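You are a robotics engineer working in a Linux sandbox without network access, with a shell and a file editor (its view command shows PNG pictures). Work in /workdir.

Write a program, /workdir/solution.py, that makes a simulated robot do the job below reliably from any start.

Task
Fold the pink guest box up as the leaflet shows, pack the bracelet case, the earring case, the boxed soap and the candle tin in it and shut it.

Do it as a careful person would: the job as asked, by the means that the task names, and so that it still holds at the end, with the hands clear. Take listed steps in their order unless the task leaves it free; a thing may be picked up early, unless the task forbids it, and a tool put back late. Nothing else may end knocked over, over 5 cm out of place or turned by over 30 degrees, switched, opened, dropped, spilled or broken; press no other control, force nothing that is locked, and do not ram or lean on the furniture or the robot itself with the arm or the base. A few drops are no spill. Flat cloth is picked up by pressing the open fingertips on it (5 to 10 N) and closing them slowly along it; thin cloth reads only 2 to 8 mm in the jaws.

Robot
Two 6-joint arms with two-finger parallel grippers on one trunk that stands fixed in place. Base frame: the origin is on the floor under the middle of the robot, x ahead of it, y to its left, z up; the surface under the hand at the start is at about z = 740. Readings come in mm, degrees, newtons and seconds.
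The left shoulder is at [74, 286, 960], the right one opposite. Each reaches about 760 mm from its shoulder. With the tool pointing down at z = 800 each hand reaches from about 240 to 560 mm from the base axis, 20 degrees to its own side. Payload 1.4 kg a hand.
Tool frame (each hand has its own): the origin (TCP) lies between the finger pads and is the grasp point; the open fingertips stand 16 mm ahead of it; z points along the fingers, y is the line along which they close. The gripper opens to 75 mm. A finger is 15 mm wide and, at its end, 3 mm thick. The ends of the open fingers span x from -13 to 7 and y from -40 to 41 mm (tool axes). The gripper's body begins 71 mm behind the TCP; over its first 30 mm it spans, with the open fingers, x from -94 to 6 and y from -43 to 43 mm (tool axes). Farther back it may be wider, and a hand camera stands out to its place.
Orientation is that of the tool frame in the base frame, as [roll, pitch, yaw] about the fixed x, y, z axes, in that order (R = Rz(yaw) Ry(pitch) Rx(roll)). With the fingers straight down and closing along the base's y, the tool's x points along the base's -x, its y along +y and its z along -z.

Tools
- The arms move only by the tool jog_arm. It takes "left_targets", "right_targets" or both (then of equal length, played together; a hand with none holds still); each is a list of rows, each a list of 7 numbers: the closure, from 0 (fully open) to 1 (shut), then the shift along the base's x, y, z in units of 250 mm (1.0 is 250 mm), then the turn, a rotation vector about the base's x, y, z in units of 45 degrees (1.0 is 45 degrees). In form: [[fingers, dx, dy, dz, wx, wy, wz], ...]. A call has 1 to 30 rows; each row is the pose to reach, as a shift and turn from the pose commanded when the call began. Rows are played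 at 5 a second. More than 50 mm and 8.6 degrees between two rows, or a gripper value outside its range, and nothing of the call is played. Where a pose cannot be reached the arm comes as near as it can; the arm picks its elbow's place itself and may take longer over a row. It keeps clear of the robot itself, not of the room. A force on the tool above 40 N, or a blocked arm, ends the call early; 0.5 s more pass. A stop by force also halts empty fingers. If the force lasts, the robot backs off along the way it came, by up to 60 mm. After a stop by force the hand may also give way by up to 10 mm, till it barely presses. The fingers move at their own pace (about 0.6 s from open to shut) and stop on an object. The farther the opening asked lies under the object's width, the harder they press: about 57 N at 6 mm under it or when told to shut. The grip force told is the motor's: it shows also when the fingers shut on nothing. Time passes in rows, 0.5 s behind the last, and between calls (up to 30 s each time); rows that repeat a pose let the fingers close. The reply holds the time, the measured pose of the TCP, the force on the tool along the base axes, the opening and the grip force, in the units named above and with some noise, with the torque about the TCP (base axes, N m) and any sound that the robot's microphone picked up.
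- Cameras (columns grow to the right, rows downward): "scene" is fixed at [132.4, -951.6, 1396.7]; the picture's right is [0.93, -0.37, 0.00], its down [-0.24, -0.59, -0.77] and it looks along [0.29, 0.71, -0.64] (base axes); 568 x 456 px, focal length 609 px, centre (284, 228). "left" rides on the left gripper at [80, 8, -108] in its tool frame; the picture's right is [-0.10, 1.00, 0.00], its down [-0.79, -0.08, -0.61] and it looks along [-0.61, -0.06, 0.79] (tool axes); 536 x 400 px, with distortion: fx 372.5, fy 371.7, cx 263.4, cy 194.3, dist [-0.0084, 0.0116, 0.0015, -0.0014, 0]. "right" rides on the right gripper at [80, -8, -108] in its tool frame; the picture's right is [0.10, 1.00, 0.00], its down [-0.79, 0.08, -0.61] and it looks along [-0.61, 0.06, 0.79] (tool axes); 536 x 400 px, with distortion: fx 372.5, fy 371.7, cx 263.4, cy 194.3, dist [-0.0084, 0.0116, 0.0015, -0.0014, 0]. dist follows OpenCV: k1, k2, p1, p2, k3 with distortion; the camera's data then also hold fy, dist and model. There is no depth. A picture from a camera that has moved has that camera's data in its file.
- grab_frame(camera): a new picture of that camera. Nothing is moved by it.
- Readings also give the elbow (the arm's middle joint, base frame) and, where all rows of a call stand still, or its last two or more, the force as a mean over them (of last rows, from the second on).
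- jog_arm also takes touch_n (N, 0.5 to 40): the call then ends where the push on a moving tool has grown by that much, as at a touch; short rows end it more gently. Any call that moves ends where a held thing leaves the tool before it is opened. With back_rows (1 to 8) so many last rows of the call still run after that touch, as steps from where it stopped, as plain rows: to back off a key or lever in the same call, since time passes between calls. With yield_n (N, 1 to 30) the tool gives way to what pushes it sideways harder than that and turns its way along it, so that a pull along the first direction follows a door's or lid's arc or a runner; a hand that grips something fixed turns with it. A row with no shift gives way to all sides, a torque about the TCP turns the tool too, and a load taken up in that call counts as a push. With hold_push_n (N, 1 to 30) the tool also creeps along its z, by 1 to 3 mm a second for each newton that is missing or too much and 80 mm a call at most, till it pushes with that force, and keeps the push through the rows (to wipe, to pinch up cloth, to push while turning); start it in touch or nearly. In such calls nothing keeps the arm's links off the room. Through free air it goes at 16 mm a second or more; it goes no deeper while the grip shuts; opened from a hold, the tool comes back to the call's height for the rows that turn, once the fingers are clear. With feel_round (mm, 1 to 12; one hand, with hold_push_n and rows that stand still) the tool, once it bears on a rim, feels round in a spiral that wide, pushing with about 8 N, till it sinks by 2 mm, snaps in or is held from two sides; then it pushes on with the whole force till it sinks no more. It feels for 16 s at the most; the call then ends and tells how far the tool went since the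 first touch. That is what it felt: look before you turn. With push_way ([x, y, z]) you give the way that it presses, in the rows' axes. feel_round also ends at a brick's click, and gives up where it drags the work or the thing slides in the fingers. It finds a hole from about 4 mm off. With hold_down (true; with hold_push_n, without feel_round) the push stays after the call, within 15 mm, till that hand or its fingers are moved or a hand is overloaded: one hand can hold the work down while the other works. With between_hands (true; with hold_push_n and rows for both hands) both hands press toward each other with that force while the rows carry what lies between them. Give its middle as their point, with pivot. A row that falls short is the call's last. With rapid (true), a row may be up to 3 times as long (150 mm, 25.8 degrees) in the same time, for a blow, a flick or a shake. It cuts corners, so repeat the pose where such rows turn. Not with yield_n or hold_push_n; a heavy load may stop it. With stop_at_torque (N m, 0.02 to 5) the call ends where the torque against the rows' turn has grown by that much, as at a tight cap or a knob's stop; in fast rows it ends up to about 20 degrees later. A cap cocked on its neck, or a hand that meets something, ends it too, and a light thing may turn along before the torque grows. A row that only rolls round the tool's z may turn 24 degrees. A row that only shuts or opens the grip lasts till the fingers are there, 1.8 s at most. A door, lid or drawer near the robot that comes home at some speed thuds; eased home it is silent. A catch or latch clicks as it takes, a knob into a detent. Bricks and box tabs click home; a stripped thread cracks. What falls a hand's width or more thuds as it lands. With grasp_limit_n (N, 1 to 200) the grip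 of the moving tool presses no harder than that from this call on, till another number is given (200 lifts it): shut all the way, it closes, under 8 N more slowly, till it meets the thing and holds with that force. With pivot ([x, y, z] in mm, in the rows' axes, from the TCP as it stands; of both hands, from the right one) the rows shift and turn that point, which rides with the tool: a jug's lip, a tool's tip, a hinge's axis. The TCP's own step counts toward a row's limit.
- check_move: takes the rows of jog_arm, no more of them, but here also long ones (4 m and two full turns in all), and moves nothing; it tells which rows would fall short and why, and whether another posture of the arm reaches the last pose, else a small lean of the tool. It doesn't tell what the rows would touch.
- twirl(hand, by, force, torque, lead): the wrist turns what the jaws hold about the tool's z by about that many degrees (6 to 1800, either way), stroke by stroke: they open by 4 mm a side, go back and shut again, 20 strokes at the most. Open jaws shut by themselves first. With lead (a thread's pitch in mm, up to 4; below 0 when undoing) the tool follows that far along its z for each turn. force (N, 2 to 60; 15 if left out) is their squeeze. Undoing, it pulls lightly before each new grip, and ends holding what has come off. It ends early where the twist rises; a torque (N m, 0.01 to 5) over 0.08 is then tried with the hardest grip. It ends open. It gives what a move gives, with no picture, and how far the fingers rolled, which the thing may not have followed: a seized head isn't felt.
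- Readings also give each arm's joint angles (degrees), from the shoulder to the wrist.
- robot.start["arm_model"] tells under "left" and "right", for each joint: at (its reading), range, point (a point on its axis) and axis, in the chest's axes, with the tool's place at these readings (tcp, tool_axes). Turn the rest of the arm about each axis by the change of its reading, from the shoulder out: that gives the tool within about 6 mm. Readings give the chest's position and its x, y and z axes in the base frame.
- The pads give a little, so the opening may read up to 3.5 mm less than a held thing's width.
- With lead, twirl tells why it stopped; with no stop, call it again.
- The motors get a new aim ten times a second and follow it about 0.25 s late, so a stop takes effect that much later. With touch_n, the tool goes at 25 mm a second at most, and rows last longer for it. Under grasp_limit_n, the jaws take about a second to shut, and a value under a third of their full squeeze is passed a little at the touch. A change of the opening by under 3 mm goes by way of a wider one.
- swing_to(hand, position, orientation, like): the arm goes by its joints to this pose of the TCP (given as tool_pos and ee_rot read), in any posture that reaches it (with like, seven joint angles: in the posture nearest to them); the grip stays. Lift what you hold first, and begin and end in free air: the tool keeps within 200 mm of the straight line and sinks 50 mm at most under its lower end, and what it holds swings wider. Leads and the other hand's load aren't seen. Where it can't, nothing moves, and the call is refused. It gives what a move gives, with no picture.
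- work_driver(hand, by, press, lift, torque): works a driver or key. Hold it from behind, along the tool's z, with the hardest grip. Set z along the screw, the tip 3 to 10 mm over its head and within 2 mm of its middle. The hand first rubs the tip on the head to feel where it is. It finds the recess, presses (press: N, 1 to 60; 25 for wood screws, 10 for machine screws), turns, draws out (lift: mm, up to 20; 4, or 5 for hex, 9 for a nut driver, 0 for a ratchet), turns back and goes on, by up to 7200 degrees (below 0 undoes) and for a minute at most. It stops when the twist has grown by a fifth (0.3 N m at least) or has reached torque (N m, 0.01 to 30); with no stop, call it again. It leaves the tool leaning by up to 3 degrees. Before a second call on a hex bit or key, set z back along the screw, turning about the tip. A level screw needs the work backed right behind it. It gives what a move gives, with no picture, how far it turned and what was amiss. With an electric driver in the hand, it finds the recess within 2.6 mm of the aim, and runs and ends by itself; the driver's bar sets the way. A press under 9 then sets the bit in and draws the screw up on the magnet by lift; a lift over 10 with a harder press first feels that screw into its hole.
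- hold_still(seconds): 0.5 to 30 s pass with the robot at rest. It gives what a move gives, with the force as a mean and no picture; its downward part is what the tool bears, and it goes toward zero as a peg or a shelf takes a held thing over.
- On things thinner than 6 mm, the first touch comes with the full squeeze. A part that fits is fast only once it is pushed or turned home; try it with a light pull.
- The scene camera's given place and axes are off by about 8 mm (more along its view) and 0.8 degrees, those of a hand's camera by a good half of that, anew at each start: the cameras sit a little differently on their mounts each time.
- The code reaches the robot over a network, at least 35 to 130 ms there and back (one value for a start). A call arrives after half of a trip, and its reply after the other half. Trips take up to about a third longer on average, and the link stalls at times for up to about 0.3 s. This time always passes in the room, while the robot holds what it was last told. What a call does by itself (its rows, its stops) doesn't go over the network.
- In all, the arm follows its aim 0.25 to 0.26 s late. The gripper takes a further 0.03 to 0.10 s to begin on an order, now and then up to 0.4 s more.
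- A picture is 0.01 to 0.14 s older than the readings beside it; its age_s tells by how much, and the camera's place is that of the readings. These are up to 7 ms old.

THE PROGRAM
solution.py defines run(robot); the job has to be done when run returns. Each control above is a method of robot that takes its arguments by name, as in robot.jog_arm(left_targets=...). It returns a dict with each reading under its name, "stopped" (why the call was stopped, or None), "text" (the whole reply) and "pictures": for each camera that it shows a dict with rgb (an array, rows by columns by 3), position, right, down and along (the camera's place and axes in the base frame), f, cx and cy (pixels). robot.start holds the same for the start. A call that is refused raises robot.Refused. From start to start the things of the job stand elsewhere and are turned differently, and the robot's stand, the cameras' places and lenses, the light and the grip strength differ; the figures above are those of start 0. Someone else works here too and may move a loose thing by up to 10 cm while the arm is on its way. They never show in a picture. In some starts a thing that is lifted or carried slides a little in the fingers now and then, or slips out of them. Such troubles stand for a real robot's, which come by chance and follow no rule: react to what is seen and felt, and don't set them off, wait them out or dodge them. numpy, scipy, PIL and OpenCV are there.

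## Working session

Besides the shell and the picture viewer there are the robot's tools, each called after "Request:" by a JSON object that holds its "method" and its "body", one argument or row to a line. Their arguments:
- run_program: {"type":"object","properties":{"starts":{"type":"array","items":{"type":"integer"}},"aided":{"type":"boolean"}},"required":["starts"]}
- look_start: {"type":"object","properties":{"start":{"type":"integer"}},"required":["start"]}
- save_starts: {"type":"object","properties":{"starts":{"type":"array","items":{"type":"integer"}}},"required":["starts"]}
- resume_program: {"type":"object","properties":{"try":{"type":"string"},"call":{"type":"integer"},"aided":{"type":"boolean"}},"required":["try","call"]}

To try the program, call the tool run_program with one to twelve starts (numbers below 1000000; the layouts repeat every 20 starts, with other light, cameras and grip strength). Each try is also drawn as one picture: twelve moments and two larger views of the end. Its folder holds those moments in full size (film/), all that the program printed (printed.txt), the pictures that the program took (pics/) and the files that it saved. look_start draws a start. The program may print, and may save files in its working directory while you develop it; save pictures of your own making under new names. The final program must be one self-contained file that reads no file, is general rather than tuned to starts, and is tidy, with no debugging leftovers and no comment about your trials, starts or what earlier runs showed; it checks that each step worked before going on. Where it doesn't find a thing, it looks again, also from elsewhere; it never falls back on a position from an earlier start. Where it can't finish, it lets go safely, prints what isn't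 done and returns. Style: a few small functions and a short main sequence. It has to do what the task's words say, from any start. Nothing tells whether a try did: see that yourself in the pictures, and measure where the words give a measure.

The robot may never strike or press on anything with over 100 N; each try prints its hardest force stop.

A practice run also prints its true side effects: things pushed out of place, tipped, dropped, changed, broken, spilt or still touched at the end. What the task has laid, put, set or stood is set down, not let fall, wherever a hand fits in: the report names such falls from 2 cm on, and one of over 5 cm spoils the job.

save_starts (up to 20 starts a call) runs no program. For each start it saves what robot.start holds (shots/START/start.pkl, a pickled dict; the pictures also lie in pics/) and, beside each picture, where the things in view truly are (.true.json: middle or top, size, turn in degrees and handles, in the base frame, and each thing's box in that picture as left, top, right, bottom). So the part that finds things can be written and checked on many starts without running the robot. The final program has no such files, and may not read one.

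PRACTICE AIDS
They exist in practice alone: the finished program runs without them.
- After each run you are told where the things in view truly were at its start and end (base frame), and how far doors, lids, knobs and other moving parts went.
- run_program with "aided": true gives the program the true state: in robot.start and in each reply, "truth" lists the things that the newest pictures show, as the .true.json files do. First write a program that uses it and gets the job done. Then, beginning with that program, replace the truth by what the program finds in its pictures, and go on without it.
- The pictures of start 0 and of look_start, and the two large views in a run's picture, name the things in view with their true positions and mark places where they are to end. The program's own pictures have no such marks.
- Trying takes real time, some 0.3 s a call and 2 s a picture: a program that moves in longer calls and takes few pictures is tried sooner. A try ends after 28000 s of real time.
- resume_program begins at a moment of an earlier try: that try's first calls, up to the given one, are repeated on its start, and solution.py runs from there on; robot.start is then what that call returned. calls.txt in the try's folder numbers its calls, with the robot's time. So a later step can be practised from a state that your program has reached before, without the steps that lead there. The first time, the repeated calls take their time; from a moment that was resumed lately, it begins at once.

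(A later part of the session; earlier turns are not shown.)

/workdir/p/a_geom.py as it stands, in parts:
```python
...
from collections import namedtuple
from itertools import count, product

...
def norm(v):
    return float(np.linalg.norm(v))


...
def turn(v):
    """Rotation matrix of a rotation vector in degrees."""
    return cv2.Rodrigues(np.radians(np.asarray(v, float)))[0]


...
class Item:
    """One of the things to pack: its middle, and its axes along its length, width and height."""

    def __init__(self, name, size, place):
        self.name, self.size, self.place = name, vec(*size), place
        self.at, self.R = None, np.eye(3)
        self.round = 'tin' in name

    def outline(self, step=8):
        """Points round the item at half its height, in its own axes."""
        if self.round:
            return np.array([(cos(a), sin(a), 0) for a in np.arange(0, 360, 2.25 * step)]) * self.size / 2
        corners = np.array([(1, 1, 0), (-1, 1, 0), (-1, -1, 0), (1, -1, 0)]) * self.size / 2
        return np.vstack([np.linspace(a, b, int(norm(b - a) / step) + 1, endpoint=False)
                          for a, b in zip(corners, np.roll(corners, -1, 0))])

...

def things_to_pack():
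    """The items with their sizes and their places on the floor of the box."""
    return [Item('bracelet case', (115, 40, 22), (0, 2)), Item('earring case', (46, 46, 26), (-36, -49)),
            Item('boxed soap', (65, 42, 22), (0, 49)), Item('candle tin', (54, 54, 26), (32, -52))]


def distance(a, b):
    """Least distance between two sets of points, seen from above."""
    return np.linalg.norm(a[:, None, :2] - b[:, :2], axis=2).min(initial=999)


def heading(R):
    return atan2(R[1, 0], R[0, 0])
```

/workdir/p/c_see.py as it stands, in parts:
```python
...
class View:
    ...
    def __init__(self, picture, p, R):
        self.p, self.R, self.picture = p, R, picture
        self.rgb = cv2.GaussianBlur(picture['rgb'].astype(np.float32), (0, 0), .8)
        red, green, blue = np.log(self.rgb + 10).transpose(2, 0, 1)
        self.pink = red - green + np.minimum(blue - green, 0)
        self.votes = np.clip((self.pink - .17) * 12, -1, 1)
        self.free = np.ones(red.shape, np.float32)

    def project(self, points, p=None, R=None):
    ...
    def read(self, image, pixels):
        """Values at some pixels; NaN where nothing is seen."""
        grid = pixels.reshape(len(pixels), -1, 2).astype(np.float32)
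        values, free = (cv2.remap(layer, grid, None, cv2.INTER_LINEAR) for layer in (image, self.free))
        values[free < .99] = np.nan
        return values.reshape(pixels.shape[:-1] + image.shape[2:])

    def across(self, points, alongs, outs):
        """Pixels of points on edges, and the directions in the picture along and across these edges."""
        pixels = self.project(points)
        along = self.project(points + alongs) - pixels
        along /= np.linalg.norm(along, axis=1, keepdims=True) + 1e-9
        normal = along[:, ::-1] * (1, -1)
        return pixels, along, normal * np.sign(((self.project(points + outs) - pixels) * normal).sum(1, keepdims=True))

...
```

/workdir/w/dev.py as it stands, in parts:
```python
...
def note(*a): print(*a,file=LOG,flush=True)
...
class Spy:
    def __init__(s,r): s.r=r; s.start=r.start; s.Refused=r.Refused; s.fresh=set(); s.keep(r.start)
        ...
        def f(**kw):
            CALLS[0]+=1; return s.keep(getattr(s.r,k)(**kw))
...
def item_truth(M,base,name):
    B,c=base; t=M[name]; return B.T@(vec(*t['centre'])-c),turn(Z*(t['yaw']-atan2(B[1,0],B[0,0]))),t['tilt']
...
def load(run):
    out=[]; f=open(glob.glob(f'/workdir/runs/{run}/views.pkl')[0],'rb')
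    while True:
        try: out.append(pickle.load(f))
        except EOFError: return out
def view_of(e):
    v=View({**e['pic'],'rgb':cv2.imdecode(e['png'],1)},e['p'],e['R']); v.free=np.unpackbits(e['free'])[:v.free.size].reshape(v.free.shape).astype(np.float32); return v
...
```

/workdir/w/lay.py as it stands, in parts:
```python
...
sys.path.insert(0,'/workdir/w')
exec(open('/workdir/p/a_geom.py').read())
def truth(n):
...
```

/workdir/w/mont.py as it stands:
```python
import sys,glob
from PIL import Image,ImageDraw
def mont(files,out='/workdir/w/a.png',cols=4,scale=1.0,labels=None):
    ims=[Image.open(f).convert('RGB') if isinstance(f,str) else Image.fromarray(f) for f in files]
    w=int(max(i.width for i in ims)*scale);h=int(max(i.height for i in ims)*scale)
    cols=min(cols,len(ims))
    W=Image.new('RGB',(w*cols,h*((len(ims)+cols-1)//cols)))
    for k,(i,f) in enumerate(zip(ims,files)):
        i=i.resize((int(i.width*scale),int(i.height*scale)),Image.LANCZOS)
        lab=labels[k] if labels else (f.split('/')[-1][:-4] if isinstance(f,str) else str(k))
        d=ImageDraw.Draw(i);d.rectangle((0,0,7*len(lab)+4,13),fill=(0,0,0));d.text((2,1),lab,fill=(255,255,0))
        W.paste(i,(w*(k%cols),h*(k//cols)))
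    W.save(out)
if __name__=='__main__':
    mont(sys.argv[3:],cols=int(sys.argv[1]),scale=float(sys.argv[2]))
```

```bash
cd /workdir; python3 - <<'E'
import sys; sys.path.insert(0,'w')
from dev import *
from mont import mont
E=load('045_start17'); ims=[]
for k in (84,85,87,93,95,96,98,99):
    im=cv2.imdecode(E[k]['png'],1)[:260,130:410]; ims.append(cv2.resize(im,None,fx=1.6,fy=1.6,interpolation=cv2.INTER_CUBIC))
mont(ims,cols=4,scale=1)
# tin label radius
for k in (98,99):
    e=E[k]; v=view_of(e); at,R,t=item_truth(e['truth'],e['true_base'],'candle tin')
    rs=np.arange(16,32,.5); P=np.array([[at+vec(r*cos(a),r*sin(a),13) for a in range(0,360,10)] for r in rs])
    x=v.read(np.log(v.rgb[...,2]/v.rgb[...,1]),v.project(P.reshape(-1,3)).reshape(len(rs),-1,2)); print(dict(zip(rs.tolist(),np.nanmean(x,1).round(2).astype(float).round(2).tolist())))
E
```

```text
{16.0: -0.06, 16.5: -0.06, 17.0: -0.07, 17.5: -0.07, 18.0: -0.07, 18.5: -0.07, 19.0: -0.07, 19.5: -0.08, 20.0: -0.1, 20.5: -0.12, 21.0: -0.14, 21.5: -0.17, 22.0: -0.19, 22.5: -0.22, 23.0: -0.25, 23.5: -0.27, 24.0: -0.29, 24.5: -0.3, 25.0: -0.31, 25.5: -0.34, 26.0: -0.35, 26.5: -0.34, 27.0: -0.31, 27.5: -0.27, 28.0: -0.23, 28.5: -0.19, 29.0: -0.17, 29.5: -0.15, 30.0: -0.15, 30.5: -0.14, 31.0: -0.13, 31.5: -0.12}
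{16.0: -0.08, 16.5: -0.08, 17.0: -0.08, 17.5: -0.08, 18.0: -0.08, 18.5: -0.08, 19.0: -0.08, 19.5: -0.09, 20.0: -0.1, 20.5: -0.12, 21.0: -0.14, 21.5: -0.17, 22.0: -0.2, 22.5: -0.23, 23.0: -0.28, 23.5: -0.32, 24.0: -0.33, 24.5: -0.32, 25.0: -0.29, 25.5: -0.27, 26.0: -0.26, 26.5: -0.26, 27.0: -0.23, 27.5: -0.21, 28.0: -0.17, 28.5: -0.15, 29.0: -0.13, 29.5: -0.12, 30.0: -0.11, 30.5: -0.11, 31.0: -0.1, 31.5: -0.1}
```

View /workdir/w/a.png

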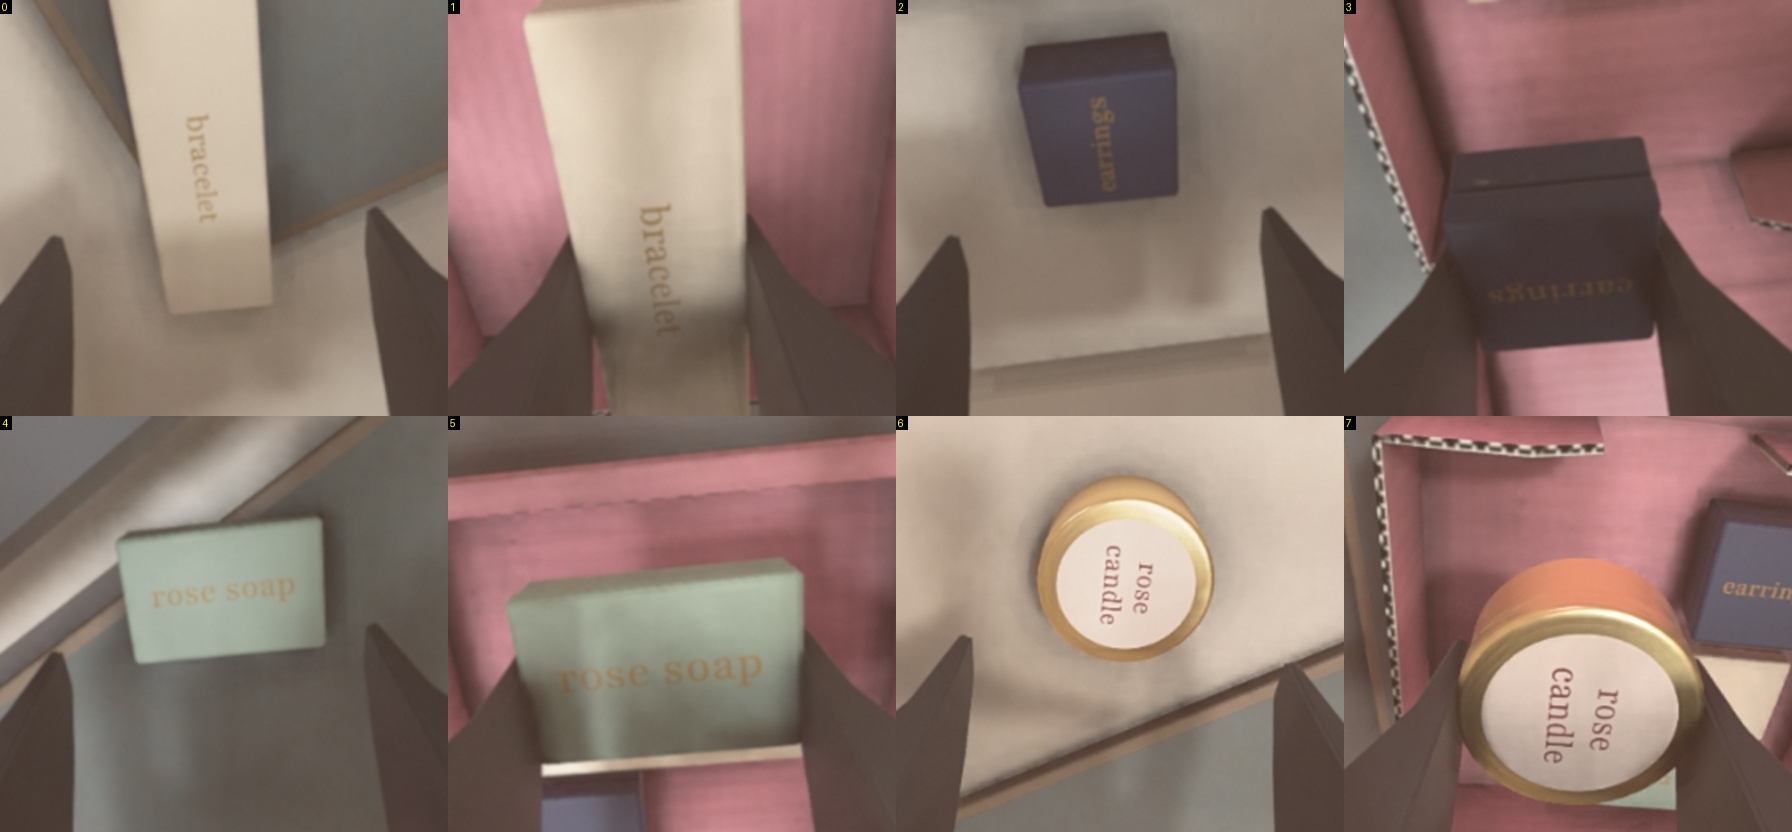

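```bash
cd /workdir; python3 - <<'E'
s=open('p/c_see.py').read()
s=s.replace("""        self.pink = red - green + np.minimum(blue - green, 0)
""","""        self.tone = np.dstack([green, red - green, blue - green])
        self.pink = red - green + np.minimum(blue - green, 0)
""").replace("""        self.rgb = cv2.GaussianBlur(picture['rgb'].astype(np.float32), (0, 0), .8)
        red, green, blue = np.log(self.rgb + 10).transpose(2, 0, 1)""","""        self.rgb = cv2.GaussianBlur(picture['rgb'].astype(np.float32), (0, 0), .8)
        red, green, blue = np.log(self.rgb + 10).transpose(2, 0, 1)""")
s=s.replace('''    def across(self, points''','''    @cached_property
    def lines(self):
        """How near each pixel is to a sharp edge, for three tolerances and twelve directions."""
        gx, gy = (cv2.Sobel(self.tone * np.float32((1, 2, 2)), -1, 1 - k, k) / 8 for k in (0, 1))
        a, b = (cv2.GaussianBlur(part.sum(2), (0, 0), 1) for part in (gx * gx - gy * gy, 2 * gx * gy))
        angle, steep = np.arctan2(b, a) / 2, np.hypot(a, b) ** .5
        rows, columns = np.indices(steep.shape, np.float32)
        near, far = ([cv2.remap(steep, columns + d * np.cos(angle), rows + d * np.sin(angle), cv2.INTER_LINEAR)
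                      for d in (-reach, reach)] for reach in (1, 4))
        sharp = np.maximum(steep - .8 * np.minimum(*far), 0) * (steep >= np.maximum(*near))
        sharp = np.uint8(255 * sharp ** 2 / (sharp ** 2 + .009 ** 2))
        ways = [sharp * (abs(np.sin(angle - np.pi * k / 12)) > .93) for k in range(12)]
        return {size: np.array([cv2.GaussianBlur(cv2.dilate(way, np.ones((size, size))), (0, 0), size / 3) for way in ways])
                for size in (3, 7, 13)}

    def across(self, points''')
open('p/c_see.py','w').write(s)

s=open('p/a_geom.py').read()
s=s.replace("from itertools import","from functools import cached_property\nfrom itertools import")
s=s.replace("""    def __init__(self, name, size, place):
        self.name, self.size, self.place = name, vec(*size), place
""","""    def __init__(self, name, size, tint, place):
        self.name, self.size, self.tint, self.place = name, vec(*size), tint, place
""")
a=s.index("def things_to_pack"); b=s.index("def distance")
s=s[:a]+'''def things_to_pack():
    """The items: their sizes, their shares of red and of blue against the card's, and their places in the box."""
    return [Item('bracelet case', (115, 40, 22), (-.22, -.14), (0, 2)),
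            Item('earring case', (46, 46, 26), (-.24, .07), (-36, -49)),
            Item('boxed soap', (65, 42, 22), (-.33, -.13), (0, 49)),
            Item('candle tin', (54, 54, 26), (-.16, -.3), (32, -52))]


'''+s[b:]
open('p/a_geom.py','w').write(s)
E
cat > p/c_see2.py <<'E'
# ---------------------------------------------------------------- seeing the items

def item_edges(item):
    """Points on an item's edges in its own axes: place, direction, the normals of both faces there, and weight."""
    half, rows = item.size / 2, []
    if item.round:
        for out in (vec(cos(a), sin(a), 0) for a in range(0, 360, 20)):
            rows += [(out * share * half + up * half, np.cross(Z, out), side, up, weight / 18) for share, up, side, weight
                     in ((.8, Z, Z, .6), (1, Z, out, .4), (1, -Z, out, .3))]
    else:
        for (along, one, two), s, t in product(((X, Y, Z), (Y, X, Z), (Z, X, Y)), (1, -1), (1, -1)):
            shares = (-.4, .4) if along is Z else (-.8, -.4, 0, .4, .8)
            rows += [(along * half * k + (s * one + t * two) * (half - .5), along, s * one, t * two,
                      .05 if two is Z and t > 0 else .025) for k in shares]
    return [np.array(column) for column in zip(*rows)]


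def item_fits(view, item, ats, Rs, tolerance):
    """For many poses of an item: how much of its edges the picture shows, and how much of them is in sight."""
    flat, along, one, two, weight = item_edges(item)
    points, eyes = ats[:, None] + flat @ Rs.transpose(0, 2, 1), np.einsum('nij,ni->nj', Rs, view.p - ats)
    facing = np.maximum(*(eyes @ normal.T - (flat * normal).sum(1) for normal in (one, two))) > 0
    pixels, ahead = (view.project(p.reshape(-1, 3)).reshape(len(ats), -1, 2) for p in (points, points + along @ Rs.transpose(0, 2, 1)))
    way = np.round(np.arctan2(*(ahead - pixels).T[::-1]).T * 12 / np.pi).astype(int) % 12
    inside = np.clip(pixels + .5, 0, vec(*view.free.shape[::-1]) - 1)
    column, row = inside.astype(int).transpose(2, 0, 1)
    weight = weight * facing * (inside == pixels + .5).all(2) * view.free[row, column]
    return (weight * view.lines[tolerance][way, row, column]).sum(1) / 255, weight.sum(1)


def tint_fits(view, item, ats, Rs):
    """For many poses of an item: how far the colour of its top is off, from 0 to 1, and 0 where it is not in sight."""
    points = ats[:, None] + (item.outline(30) * (.9 if item.round else .7) + Z * item.size[2] / 2) @ Rs.transpose(0, 2, 1)
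    off = np.linalg.norm(view.tone[..., 1:] - np.float32(view.card + item.tint), axis=2)
    off = view.read(np.clip(off / (.2 if item.round else .08) - .5, 0, 1), view.project(points.reshape(-1, 3)).reshape(len(ats), -1, 2))
    return np.nan_to_num(off).mean(1)


def refine_item(item, views, at, R, spread):
    """The pose near a guess at which an item best fits some pictures; also how well it fits and how much is in sight."""
    dice, mean, scatter = np.random.default_rng(0), np.zeros(6), spread
    for tolerance in (13, 13, 7, 7, 7, 3, 3, 3, 3):
        tries = mean + dice.normal(size=(300, 6)) * scatter
        Rs = Rotation.from_rotvec(np.radians(tries[:, 3:])).as_matrix() @ R
        shown, sight = np.sum([item_fits(view, item, at + tries[:, :3], Rs, tolerance) for view in views], 0)
        best = np.argsort(.3 * sight - shown + .006 * ((tries / spread) ** 2).sum(1))[:24]
        mean, scatter = tries[best].mean(0), tries[best].std(0) + .04 * spread
    return at + mean[:3], turn(mean[3:]) @ R, (shown / (sight + .05))[best].mean(), sight[best].mean()


def fit_item(item, view, spread=(8, 8, 3, 3, 3, 6)):
    """Corrects an item's pose by a close picture; False if it is not there."""
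    at, R, share, sight = refine_item(item, [view], item.at, item.R, vec(*spread))
    note('   fit', item.name, at - item.at, round(share, 2), round(sight, 2))
    if share < .5 or sight < .35:
        return False
    item.at, item.R = at, R
    return True


def spot_item(item, views, area):
    """Searches some pictures for an item that lies in an area (x from, to, y from, to); gives the best finds."""
    yaws = np.arange(0, 1 if item.round else 90 if item.size[0] == item.size[1] else 180, 12.)
    grid = np.array([(x, y, item.size[2] / 2 - 6) for x in np.arange(*area[:2], 7) for y in np.arange(*area[2:], 7)])
    level = np.tile(np.eye(3), (len(grid), 1, 1))
    grid = grid[np.any([(tint_fits(view, item, grid, level) < .7) & (item_fits(view, item, grid, level, 13)[1] > .4)
                        for view in views], 0)]
    if not len(grid):
        return []
    ats, Rs = np.repeat(grid, len(yaws), 0), np.array([turn(Z * yaw) for yaw in yaws] * len(grid))

    def merit(ats, Rs, tolerance):
        fits = [(*item_fits(view, item, ats, Rs, tolerance), tint_fits(view, item, ats, Rs)) for view in views]
        shown, sight, off = np.sum(fits, 0)
        return (shown - .5 * off) / (sight + .4), sight

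    scores, finds = merit(ats, Rs, 13)[0], []
    for _ in range(6):
        k = scores.argmax()
        at, R, _, _ = refine_item(item, views, ats[k], Rs[k], vec(5, 5, 4, 7, 7, 6))
        finds.append((*np.ravel(merit(at[None], R[None], 3)), at, R))
        scores[np.linalg.norm(ats - ats[k], axis=1) < 15] = -9
    return sorted(finds, key=lambda find: -find[0])


def find_items(robot, items):
    """Looks over both ends of the board for some items."""
E
cat > w/ti.py <<'E'
"""test item vision: ti.py RUN..."""
import sys,time; sys.path.insert(0,'/workdir/w')
from dev import *
import dev
from mont import mont
def draw(v,it,at,R,col=(0,255,0),im=None):
    if im is None: im=v.picture['rgb'].copy(); im[v.free<.5]//=2
    flat,al,one,two,w=item_edges(it); eye=R.T@(v.p-at); f=np.maximum(one@eye-(flat*one).sum(1),two@eye-(flat*two).sum(1))>0
    for p in v.project(flat[f]@R.T+at): cv2.circle(im,tuple(np.round(p).astype(int)),1,col,-1)
    return im
def dyaw(it,R,R0):
    step=1e-3 if it.round else 90 if it.size[0]==it.size[1] else 180; return (heading(R)-heading(R0)+step/2)%step-step/2
def views_of(E,ks):
    card={}
    for a in ('left','right'):
        vs=[view_of(e) for e in E[:26] if e['arm']==a and e['tag']=='cal'][:4]
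        card[a]=np.median(np.vstack([v.tone[v.votes*v.free>.9][:,1:] for v in vs]),0)
    for k in ks:
        v=view_of(E[k]); v.card=card[E[k]['arm']]; yield v
if __name__=='__main__':
  ims=[]
  for run in sys.argv[2:]:
    E=load(run)
    if sys.argv[1]=='s':
        ks=[k for k,e in enumerate(E[:33]) if e['tag']=='survey']; vs=list(views_of(E,ks)); e=E[ks[-1]]
        for it in things_to_pack():
            t0=time.time(); use=[v for v,k in zip(vs,ks) if (E[k]['arm']=='right')==it.round]
            F=spot_item(it,use,(-220,260,-680,-300) if it.round else (-260,300,150,600))
            at,R,tilt=item_truth(e['truth'],e['true_base'],it.name); f=F[0]; other=[round(g[0],2) for g in F if norm(g[2]-at)>15][:1]
            print(run[4:],it.name[:5],f'{f[0]:.2f} {f[1]:.1f}',other,f[2]-at,f'yaw {dyaw(it,f[3],R):.1f} tilt {np.degrees(np.arccos(f[3][2,2])):.0f}/{tilt}',f'{time.time()-t0:.1f}s')
    else:
        ks=[k for k,e in enumerate(E) if e['tag'].startswith(('pick','held','put'))]
        for k,v in zip(ks,views_of(E,ks)):
            e=E[k]; j,it=[(j,i) for j,i in enumerate(things_to_pack()) if i.name in e['tag']][0]; it.at,it.R=e['items'][j]; it.at=it.at+vec(4,-3,1); it.R=turn(Z*3)@it.R
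            at,R,tilt=item_truth(e['truth'],e['true_base'],it.name)
            a,r,sh,si=refine_item(it,[v],it.at,it.R,vec(8,8,3,3,3,6))
            print(run[4:],k,e['tag'][:10],f'{sh:.2f} {si:.2f}',a-at,f'yaw {dyaw(it,r,R):.1f} tilt {np.degrees(np.arccos(r[2,2])):.0f}/{tilt}'); ims.append(draw(v,it,a,r)[:300,100:440])
  if ims: mont(ims,cols=6,scale=.9)
E
python3 w/ti.py s 045_start{17,0,11,2,19,8}; python3 w/ti.py c 045_start{17,0,11,19,8}
```

```text
start17 84 pick brace 0.75 0.90 [-1.9 -0.7  2.4] yaw -0.3 tilt 5/0
start17 85 held brace 0.65 0.70 [ 2.   1.5 -0.6] yaw -0.1 tilt 1/0
start17 86 put bracel 0.71 0.90 [1.1 1.8 2.6] yaw 0.3 tilt 6/0
start17 87 pick earri 0.68 1.39 [-0.9  1.2 -0.8] yaw 1.4 tilt 5/0
start17 92 pick earri 0.75 1.22 [ 1.6  2.  -0.8] yaw -0.2 tilt 1/0
start17 93 held earri 0.56 0.62 [ 1.8 -1.2 -0.4] yaw 1.2 tilt 2/0
start17 94 put earrin 0.70 1.22 [ 1.9 -1.  -0.7] yaw 0.3 tilt 2/0
start17 95 pick boxed 0.75 1.23 [-0.9  1.7  1.2] yaw -0.1 tilt 2/0
start17 96 held boxed 0.73 0.82 [-0.   0.9  0.2] yaw 0.6 tilt 2/1
start17 97 put boxed  0.71 1.23 [0.4 0.6 1.3] yaw 0.4 tilt 1/0
start17 98 pick candl 0.81 1.12 [ 1.2  1.3 -0. ] yaw -0.0 tilt 0/0
start17 99 held candl 0.77 0.84 [ 1.8  2.2 -2.4] yaw 0.0 tilt 1/0
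start17 100 put candle 0.77 1.12 [ 1.8  1.1 -2.2] yaw -0.0 tilt 1/0
start0 40 pick earri 0.72 1.40 [ 1.3 -0.3  0.6] yaw 1.2 tilt 4/0
start0 41 held earri 0.71 0.71 [ 3.  -1.3 -2.1] yaw 1.2 tilt 1/0
start0 42 put earrin 0.77 1.23 [ 1.6 -0.  -0.3] yaw 0.6 tilt 1/0
start0 57 pick brace 0.70 0.87 [ 1.3 -0.5  0.8] yaw -0.2 tilt 4/0
start0 58 held brace 0.68 0.85 [1.  0.1 0.5] yaw 0.3 tilt 1/0
start0 59 put bracel 0.69 0.89 [ 0.9 -0.6  2.8] yaw 0.6 tilt 6/0
start11 38 pick earri 0.62 1.22 [-0.5 -1.  -0.3] yaw -0.3 tilt 2/0
start11 39 held earri 0.70 0.71 [ 2. -2. -1.] yaw 0.5 tilt 1/0
start11 40 put earrin 0.76 1.22 [ 0.6 -2.4  0.3] yaw -0.2 tilt 1/0
start19 38 pick boxed 0.73 1.22 [0.  0.7 0.7] yaw 0.1 tilt 2/0
start19 39 held boxed 0.64 0.78 [-1.6  1.4  0. ] yaw 1.8 tilt 3/0
start19 40 put boxed  0.71 1.22 [-1.5  1.2  0.3] yaw 0.3 tilt 2/0
start8 42 pick candl 0.81 1.12 [ 1.8  0.2 -1.8] yaw -0.0 tilt 0/0
start8 43 held candl 0.79 0.86 [ 2.5 -1.4 -0.6] yaw 0.0 tilt 1/2
start8 44 put candle 0.82 1.12 [ 1.8 -2.1 -1.7] yaw -0.0 tilt 1/0Traceback (most recent call last):
  File "/workdir/w/ti.py", line 28, in <module>
    F=spot_item(it,use,(-220,260,-680,-300) if it.round else (-260,300,150,600))
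  File "/workdir/p/c_see2.py", line 77, in spot_item
    scores, finds = merit(ats, Rs, 13)[0], []
                    ~~~~~^^^^^^^^^^^^^
  File "/workdir/p/c_see2.py", line 73, in merit
    fits = [(*item_fits(view, item, ats, Rs, tolerance), tint_fits(view, item, ats, Rs)) for view in views]
                                                         ~~~~~~~~~^^^^^^^^^^^^^^^^^^^^^
  File "/workdir/p/c_see2.py", line 35, in tint_fits
    off = view.read(np.clip(off / (.2 if item.round else .08) - .5, 0, 1), view.project(points.reshape(-1, 3)).reshape(len(ats), -1, 2))
  File "/workdir/p/c_see.py", line 56, in read
    values, free = (cv2.remap(layer, grid, None, cv2.INTER_LINEAR) for layer in (image, self.free))
    ^^^^^^^^^^^^
  File "/workdir/p/c_see.py", line 56, in <genexpr>
    values, free = (cv2.remap(layer, grid, None, cv2.INTER_LINEAR) for layer in (image, self.free))
                    ~~~~~~~~~^^^^^^^^^^^^^^^^^^^^^^^^^^^^^^^^^^^^^
cv2.error: OpenCV(4.12.0) /io/opencv/modules/imgproc/src/imgwarp.cpp:1713: error: (-215:Assertion failed) dst.cols < SHRT_MAX && dst.rows < SHRT_MAX && src.cols < SHRT_MAX && src.rows < SHRT_MAX in function 'remap'
```

```bash
cd /workdir; ls; wc -l p/*.py w/*.py; cat solution.py; cat p/a_geom.py
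```

```text
p
pics
runs
shots
solution.py
start0
w
   180 p/a_geom.py
   365 p/b_arm.py
   363 p/c_see.py
    87 p/c_see2.py
   119 p/d_pack.py
   327 p/e_fold.py
    45 p/f_main.py
    46 w/cal.py
    87 w/dev.py
    37 w/dry.py
    40 w/feas.py
   122 w/fold.py
    22 w/geo.py
    65 w/kin.py
    18 w/kin0.py
    24 w/lay.py
   131 w/lib.py
    42 w/lib0.py
    15 w/mont.py
    14 w/rect.py
    10 w/show.py
    11 w/t1.py
    20 w/t10.py
    54 w/t11.py
    13 w/t12.py
    13 w/t13.py
    48 w/t2.py
    12 w/t20.py
    28 w/t21.py
    32 w/t22.py
    10 w/t23.py
    12 w/t24.py
    25 w/t25.py
    43 w/t3.py
    34 w/t4.py
    16 w/t5.py
    29 w/t6.py
    20 w/t7.py
    53 w/t8.py
    21 w/t9.py
    27 w/tb.py
    22 w/tc.py
    38 w/ti.py
    16 w/tr.py
    70 w/vis0.py
  2826 total
import sys; sys.path.insert(0,'/workdir/w')
from dev import *
def run(link):
    r=begin(link)
    try: job(r)
    except Failed as e: note('FAILED',e,[f.name for f in traceback.extract_tb(e.__traceback__)]); tell(r,'end'); keep(r,'failed')
"""Folds the pink guest box, packs it and shuts it.

Places are in mm, angles in degrees.  The world frame is that of the flat blank as first
seen: origin on top of the middle of its floor, y toward the front wall, x away from the robot.
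"""
from collections import namedtuple
from functools import cached_property
from itertools import count, product

import cv2
import numpy as np
from scipy import ndimage
from scipy.spatial.transform import Rotation

X, Y, Z = np.eye(3)
NONE = np.zeros(3)
FAR_OFF = np.array([-999 * Z])


class Failed(Exception):
    """A step could not be done."""


class HeldUp(Failed):
    """A move ended early."""


# ---------------------------------------------------------------- geometry

def vec(*values):
    return np.array(values, float)


def norm(v):
    return float(np.linalg.norm(v))


def sin(a):
    return np.sin(np.radians(a))


def cos(a):
    return np.cos(np.radians(a))


def atan2(y, x):
    return np.degrees(np.arctan2(y, x))


def turn(v):
    """Rotation matrix of a rotation vector in degrees."""
    return cv2.Rodrigues(np.radians(np.asarray(v, float)))[0]


def turn_of(R):
    return np.degrees(Rotation.from_matrix(R).as_rotvec())


def down(yaw=0., tilt=0., toward=0.):
    """Tool pointing down, its camera on the side opposite to yaw, its tip leading by tilt toward an azimuth."""
    return turn(vec(sin(toward), -cos(toward), 0) * tilt) @ turn(Z * yaw) @ np.diag([-1., 1, -1])


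# ---------------------------------------------------------------- the blank

def mirrored(half):
    return half + [(-x, y) for x, y in half[::-1]]


def flat_panels():
    """name: (parent, point on its crease, direction away from the parent, outline) in the flat blank."""
    panels = {
        'floor': (None, (0, 0), (0, 1), mirrored([(86.5, -91.6), (86.5, 91.6)])),
        'front': ('floor', (0, 91.6), (0, 1), mirrored([(86.5, 91.6), (86.5, 144.6)])),
        'ridge': ('front', (0, 144.6), (0, 1), mirrored([(84, 144.6), (84, 151.3)])),
        'inner': ('ridge', (0, 151.3), (0, 1), mirrored([(84, 151.3), (81, 202.4), (63, 202.4), (61, 205.4),
                                                         (31, 205.4), (29, 202.4)])),
        'back': ('floor', (0, -91.6), (0, -1), mirrored([(86.5, -144.8), (86.5, -91.6)])),
        'lid': ('back', (0, -144.8), (0, -1), mirrored([(82.2, -318), (82.2, -144.8)])),
        'flap': ('lid', (0, -318), (0, -1), mirrored([(66, -364.2), (78, -318)]))}
    wing = [(82.2, -149.5), (82.2, -312.5), (127.8, -294.4), (127.8, -198), (115.5, -176.4), (99.8, -157.4)]
    ear = [(89.5, 88), (138, 88), (138, 128), (128, 148.2), (89.5, 148.2)]
    for where, s in (('far', 1), ('near', -1)):
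        side = where + ' side'
        panels[side] = ('floor', (s * 86.5, 0), (s, 0),
                        [(s * 86.5, -88), (s * 139.9, -88), (s * 139.9, 88), (s * 86.5, 88)][::s])
        panels[where + ' wing'] = ('lid', (s * 82.2, -245), (s, 0), [(s * x, y) for x, y in wing][::s])
        for end, e in (('front', 1), ('back', -1)):
            panels[f'{where} {end} ear'] = (side, (s * 114, e * 88), (0, e), [(s * x, e * y) for x, y in ear][::s * e])
    return {name: (parent, vec(*at, 0), vec(*out, 0), np.array([(*p, 0.) for p in outline]))
            for name, (parent, at, out, outline) in panels.items()}


PANELS = flat_panels()
CARD = 3.


def family(name):
    """A panel and all that hang on it."""
    return [name] + [member for child in PANELS if PANELS[child][0] == name for member in family(child)]


class Box:
    """Where the blank lies and how far each crease is bent."""

    def __init__(self):
        self.at = np.zeros(3)
        self.yaw = 0.
        self.bend = dict.fromkeys(PANELS, 0.)

    def way(self, *v):
        return turn(Z * self.yaw) @ vec(*v)

    def place(self, *p):
        return self.at + self.way(*p)

    def frames(self, **bends):
        """name: (R, t) that carry each panel from the flat blank to the world."""
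        bend, frames = {**self.bend, **bends}, {None: (turn(Z * self.yaw), self.at)}
        for name, (parent, at, out, _) in PANELS.items():
            R, t = frames[parent]
            fold, hinge = turn(vec(out[1], -out[0], 0) * bend[name]), at - Z * CARD / 2
            frames[name] = R @ fold, t + R @ (hinge - fold @ hinge)
        return frames

    def point(self, name, *p, **bends):
        """Where a point of the flat blank has come to."""
        R, t = self.frames(**bends)[name]
        return R @ vec(*p) + t

    def rims(self, names=PANELS, **bends):
        """Points along the edges of some panels."""
        frames, points = self.frames(**bends), []
        for name in names:
            (R, t), outline = frames[name], PANELS[name][3]
            for a, b in zip(outline, np.roll(outline, -1, 0)):
                points.append(np.linspace(a, b, int(norm(b - a) / 10) + 2) @ R.T + t)
        return np.vstack(points)


class Item:
    """One of the things to pack: its middle, and its axes along its length, width and height."""

    def __init__(self, name, size, tint, place):
        self.name, self.size, self.tint, self.place = name, vec(*size), tint, place
        self.at, self.R = None, np.eye(3)
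        self.round = 'tin' in name

    def outline(self, step=8):
        """Points round the item at half its height, in its own axes."""
        if self.round:
            return np.array([(cos(a), sin(a), 0) for a in np.arange(0, 360, 2.25 * step)]) * self.size / 2
        corners = np.array([(1, 1, 0), (-1, 1, 0), (-1, -1, 0), (1, -1, 0)]) * self.size / 2
        return np.vstack([np.linspace(a, b, int(norm(b - a) / step) + 1, endpoint=False)
                          for a, b in zip(corners, np.roll(corners, -1, 0))])

    def rim(self):
        """Points on its top."""
        if self.at is None:
            return np.zeros((0, 3))
        return np.vstack([self.outline() * k + Z * self.size[2] / 2 for k in (1, .5)]) @ self.R.T + self.at


def things_to_pack():
    """The items: their sizes, their shares of red and of blue against the card's, and their places in the box."""
    return [Item('bracelet case', (115, 40, 22), (-.22, -.14), (0, 2)),
            Item('earring case', (46, 46, 26), (-.24, .07), (-36, -49)),
            Item('boxed soap', (65, 42, 22), (-.33, -.13), (0, 49)),
            Item('candle tin', (54, 54, 26), (-.16, -.3), (32, -52))]


def distance(a, b):
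    """Least distance between two sets of points, seen from above."""
    return np.linalg.norm(a[:, None, :2] - b[:, :2], axis=2).min(initial=999)


def heading(R):
    return atan2(R[1, 0], R[0, 0])
```

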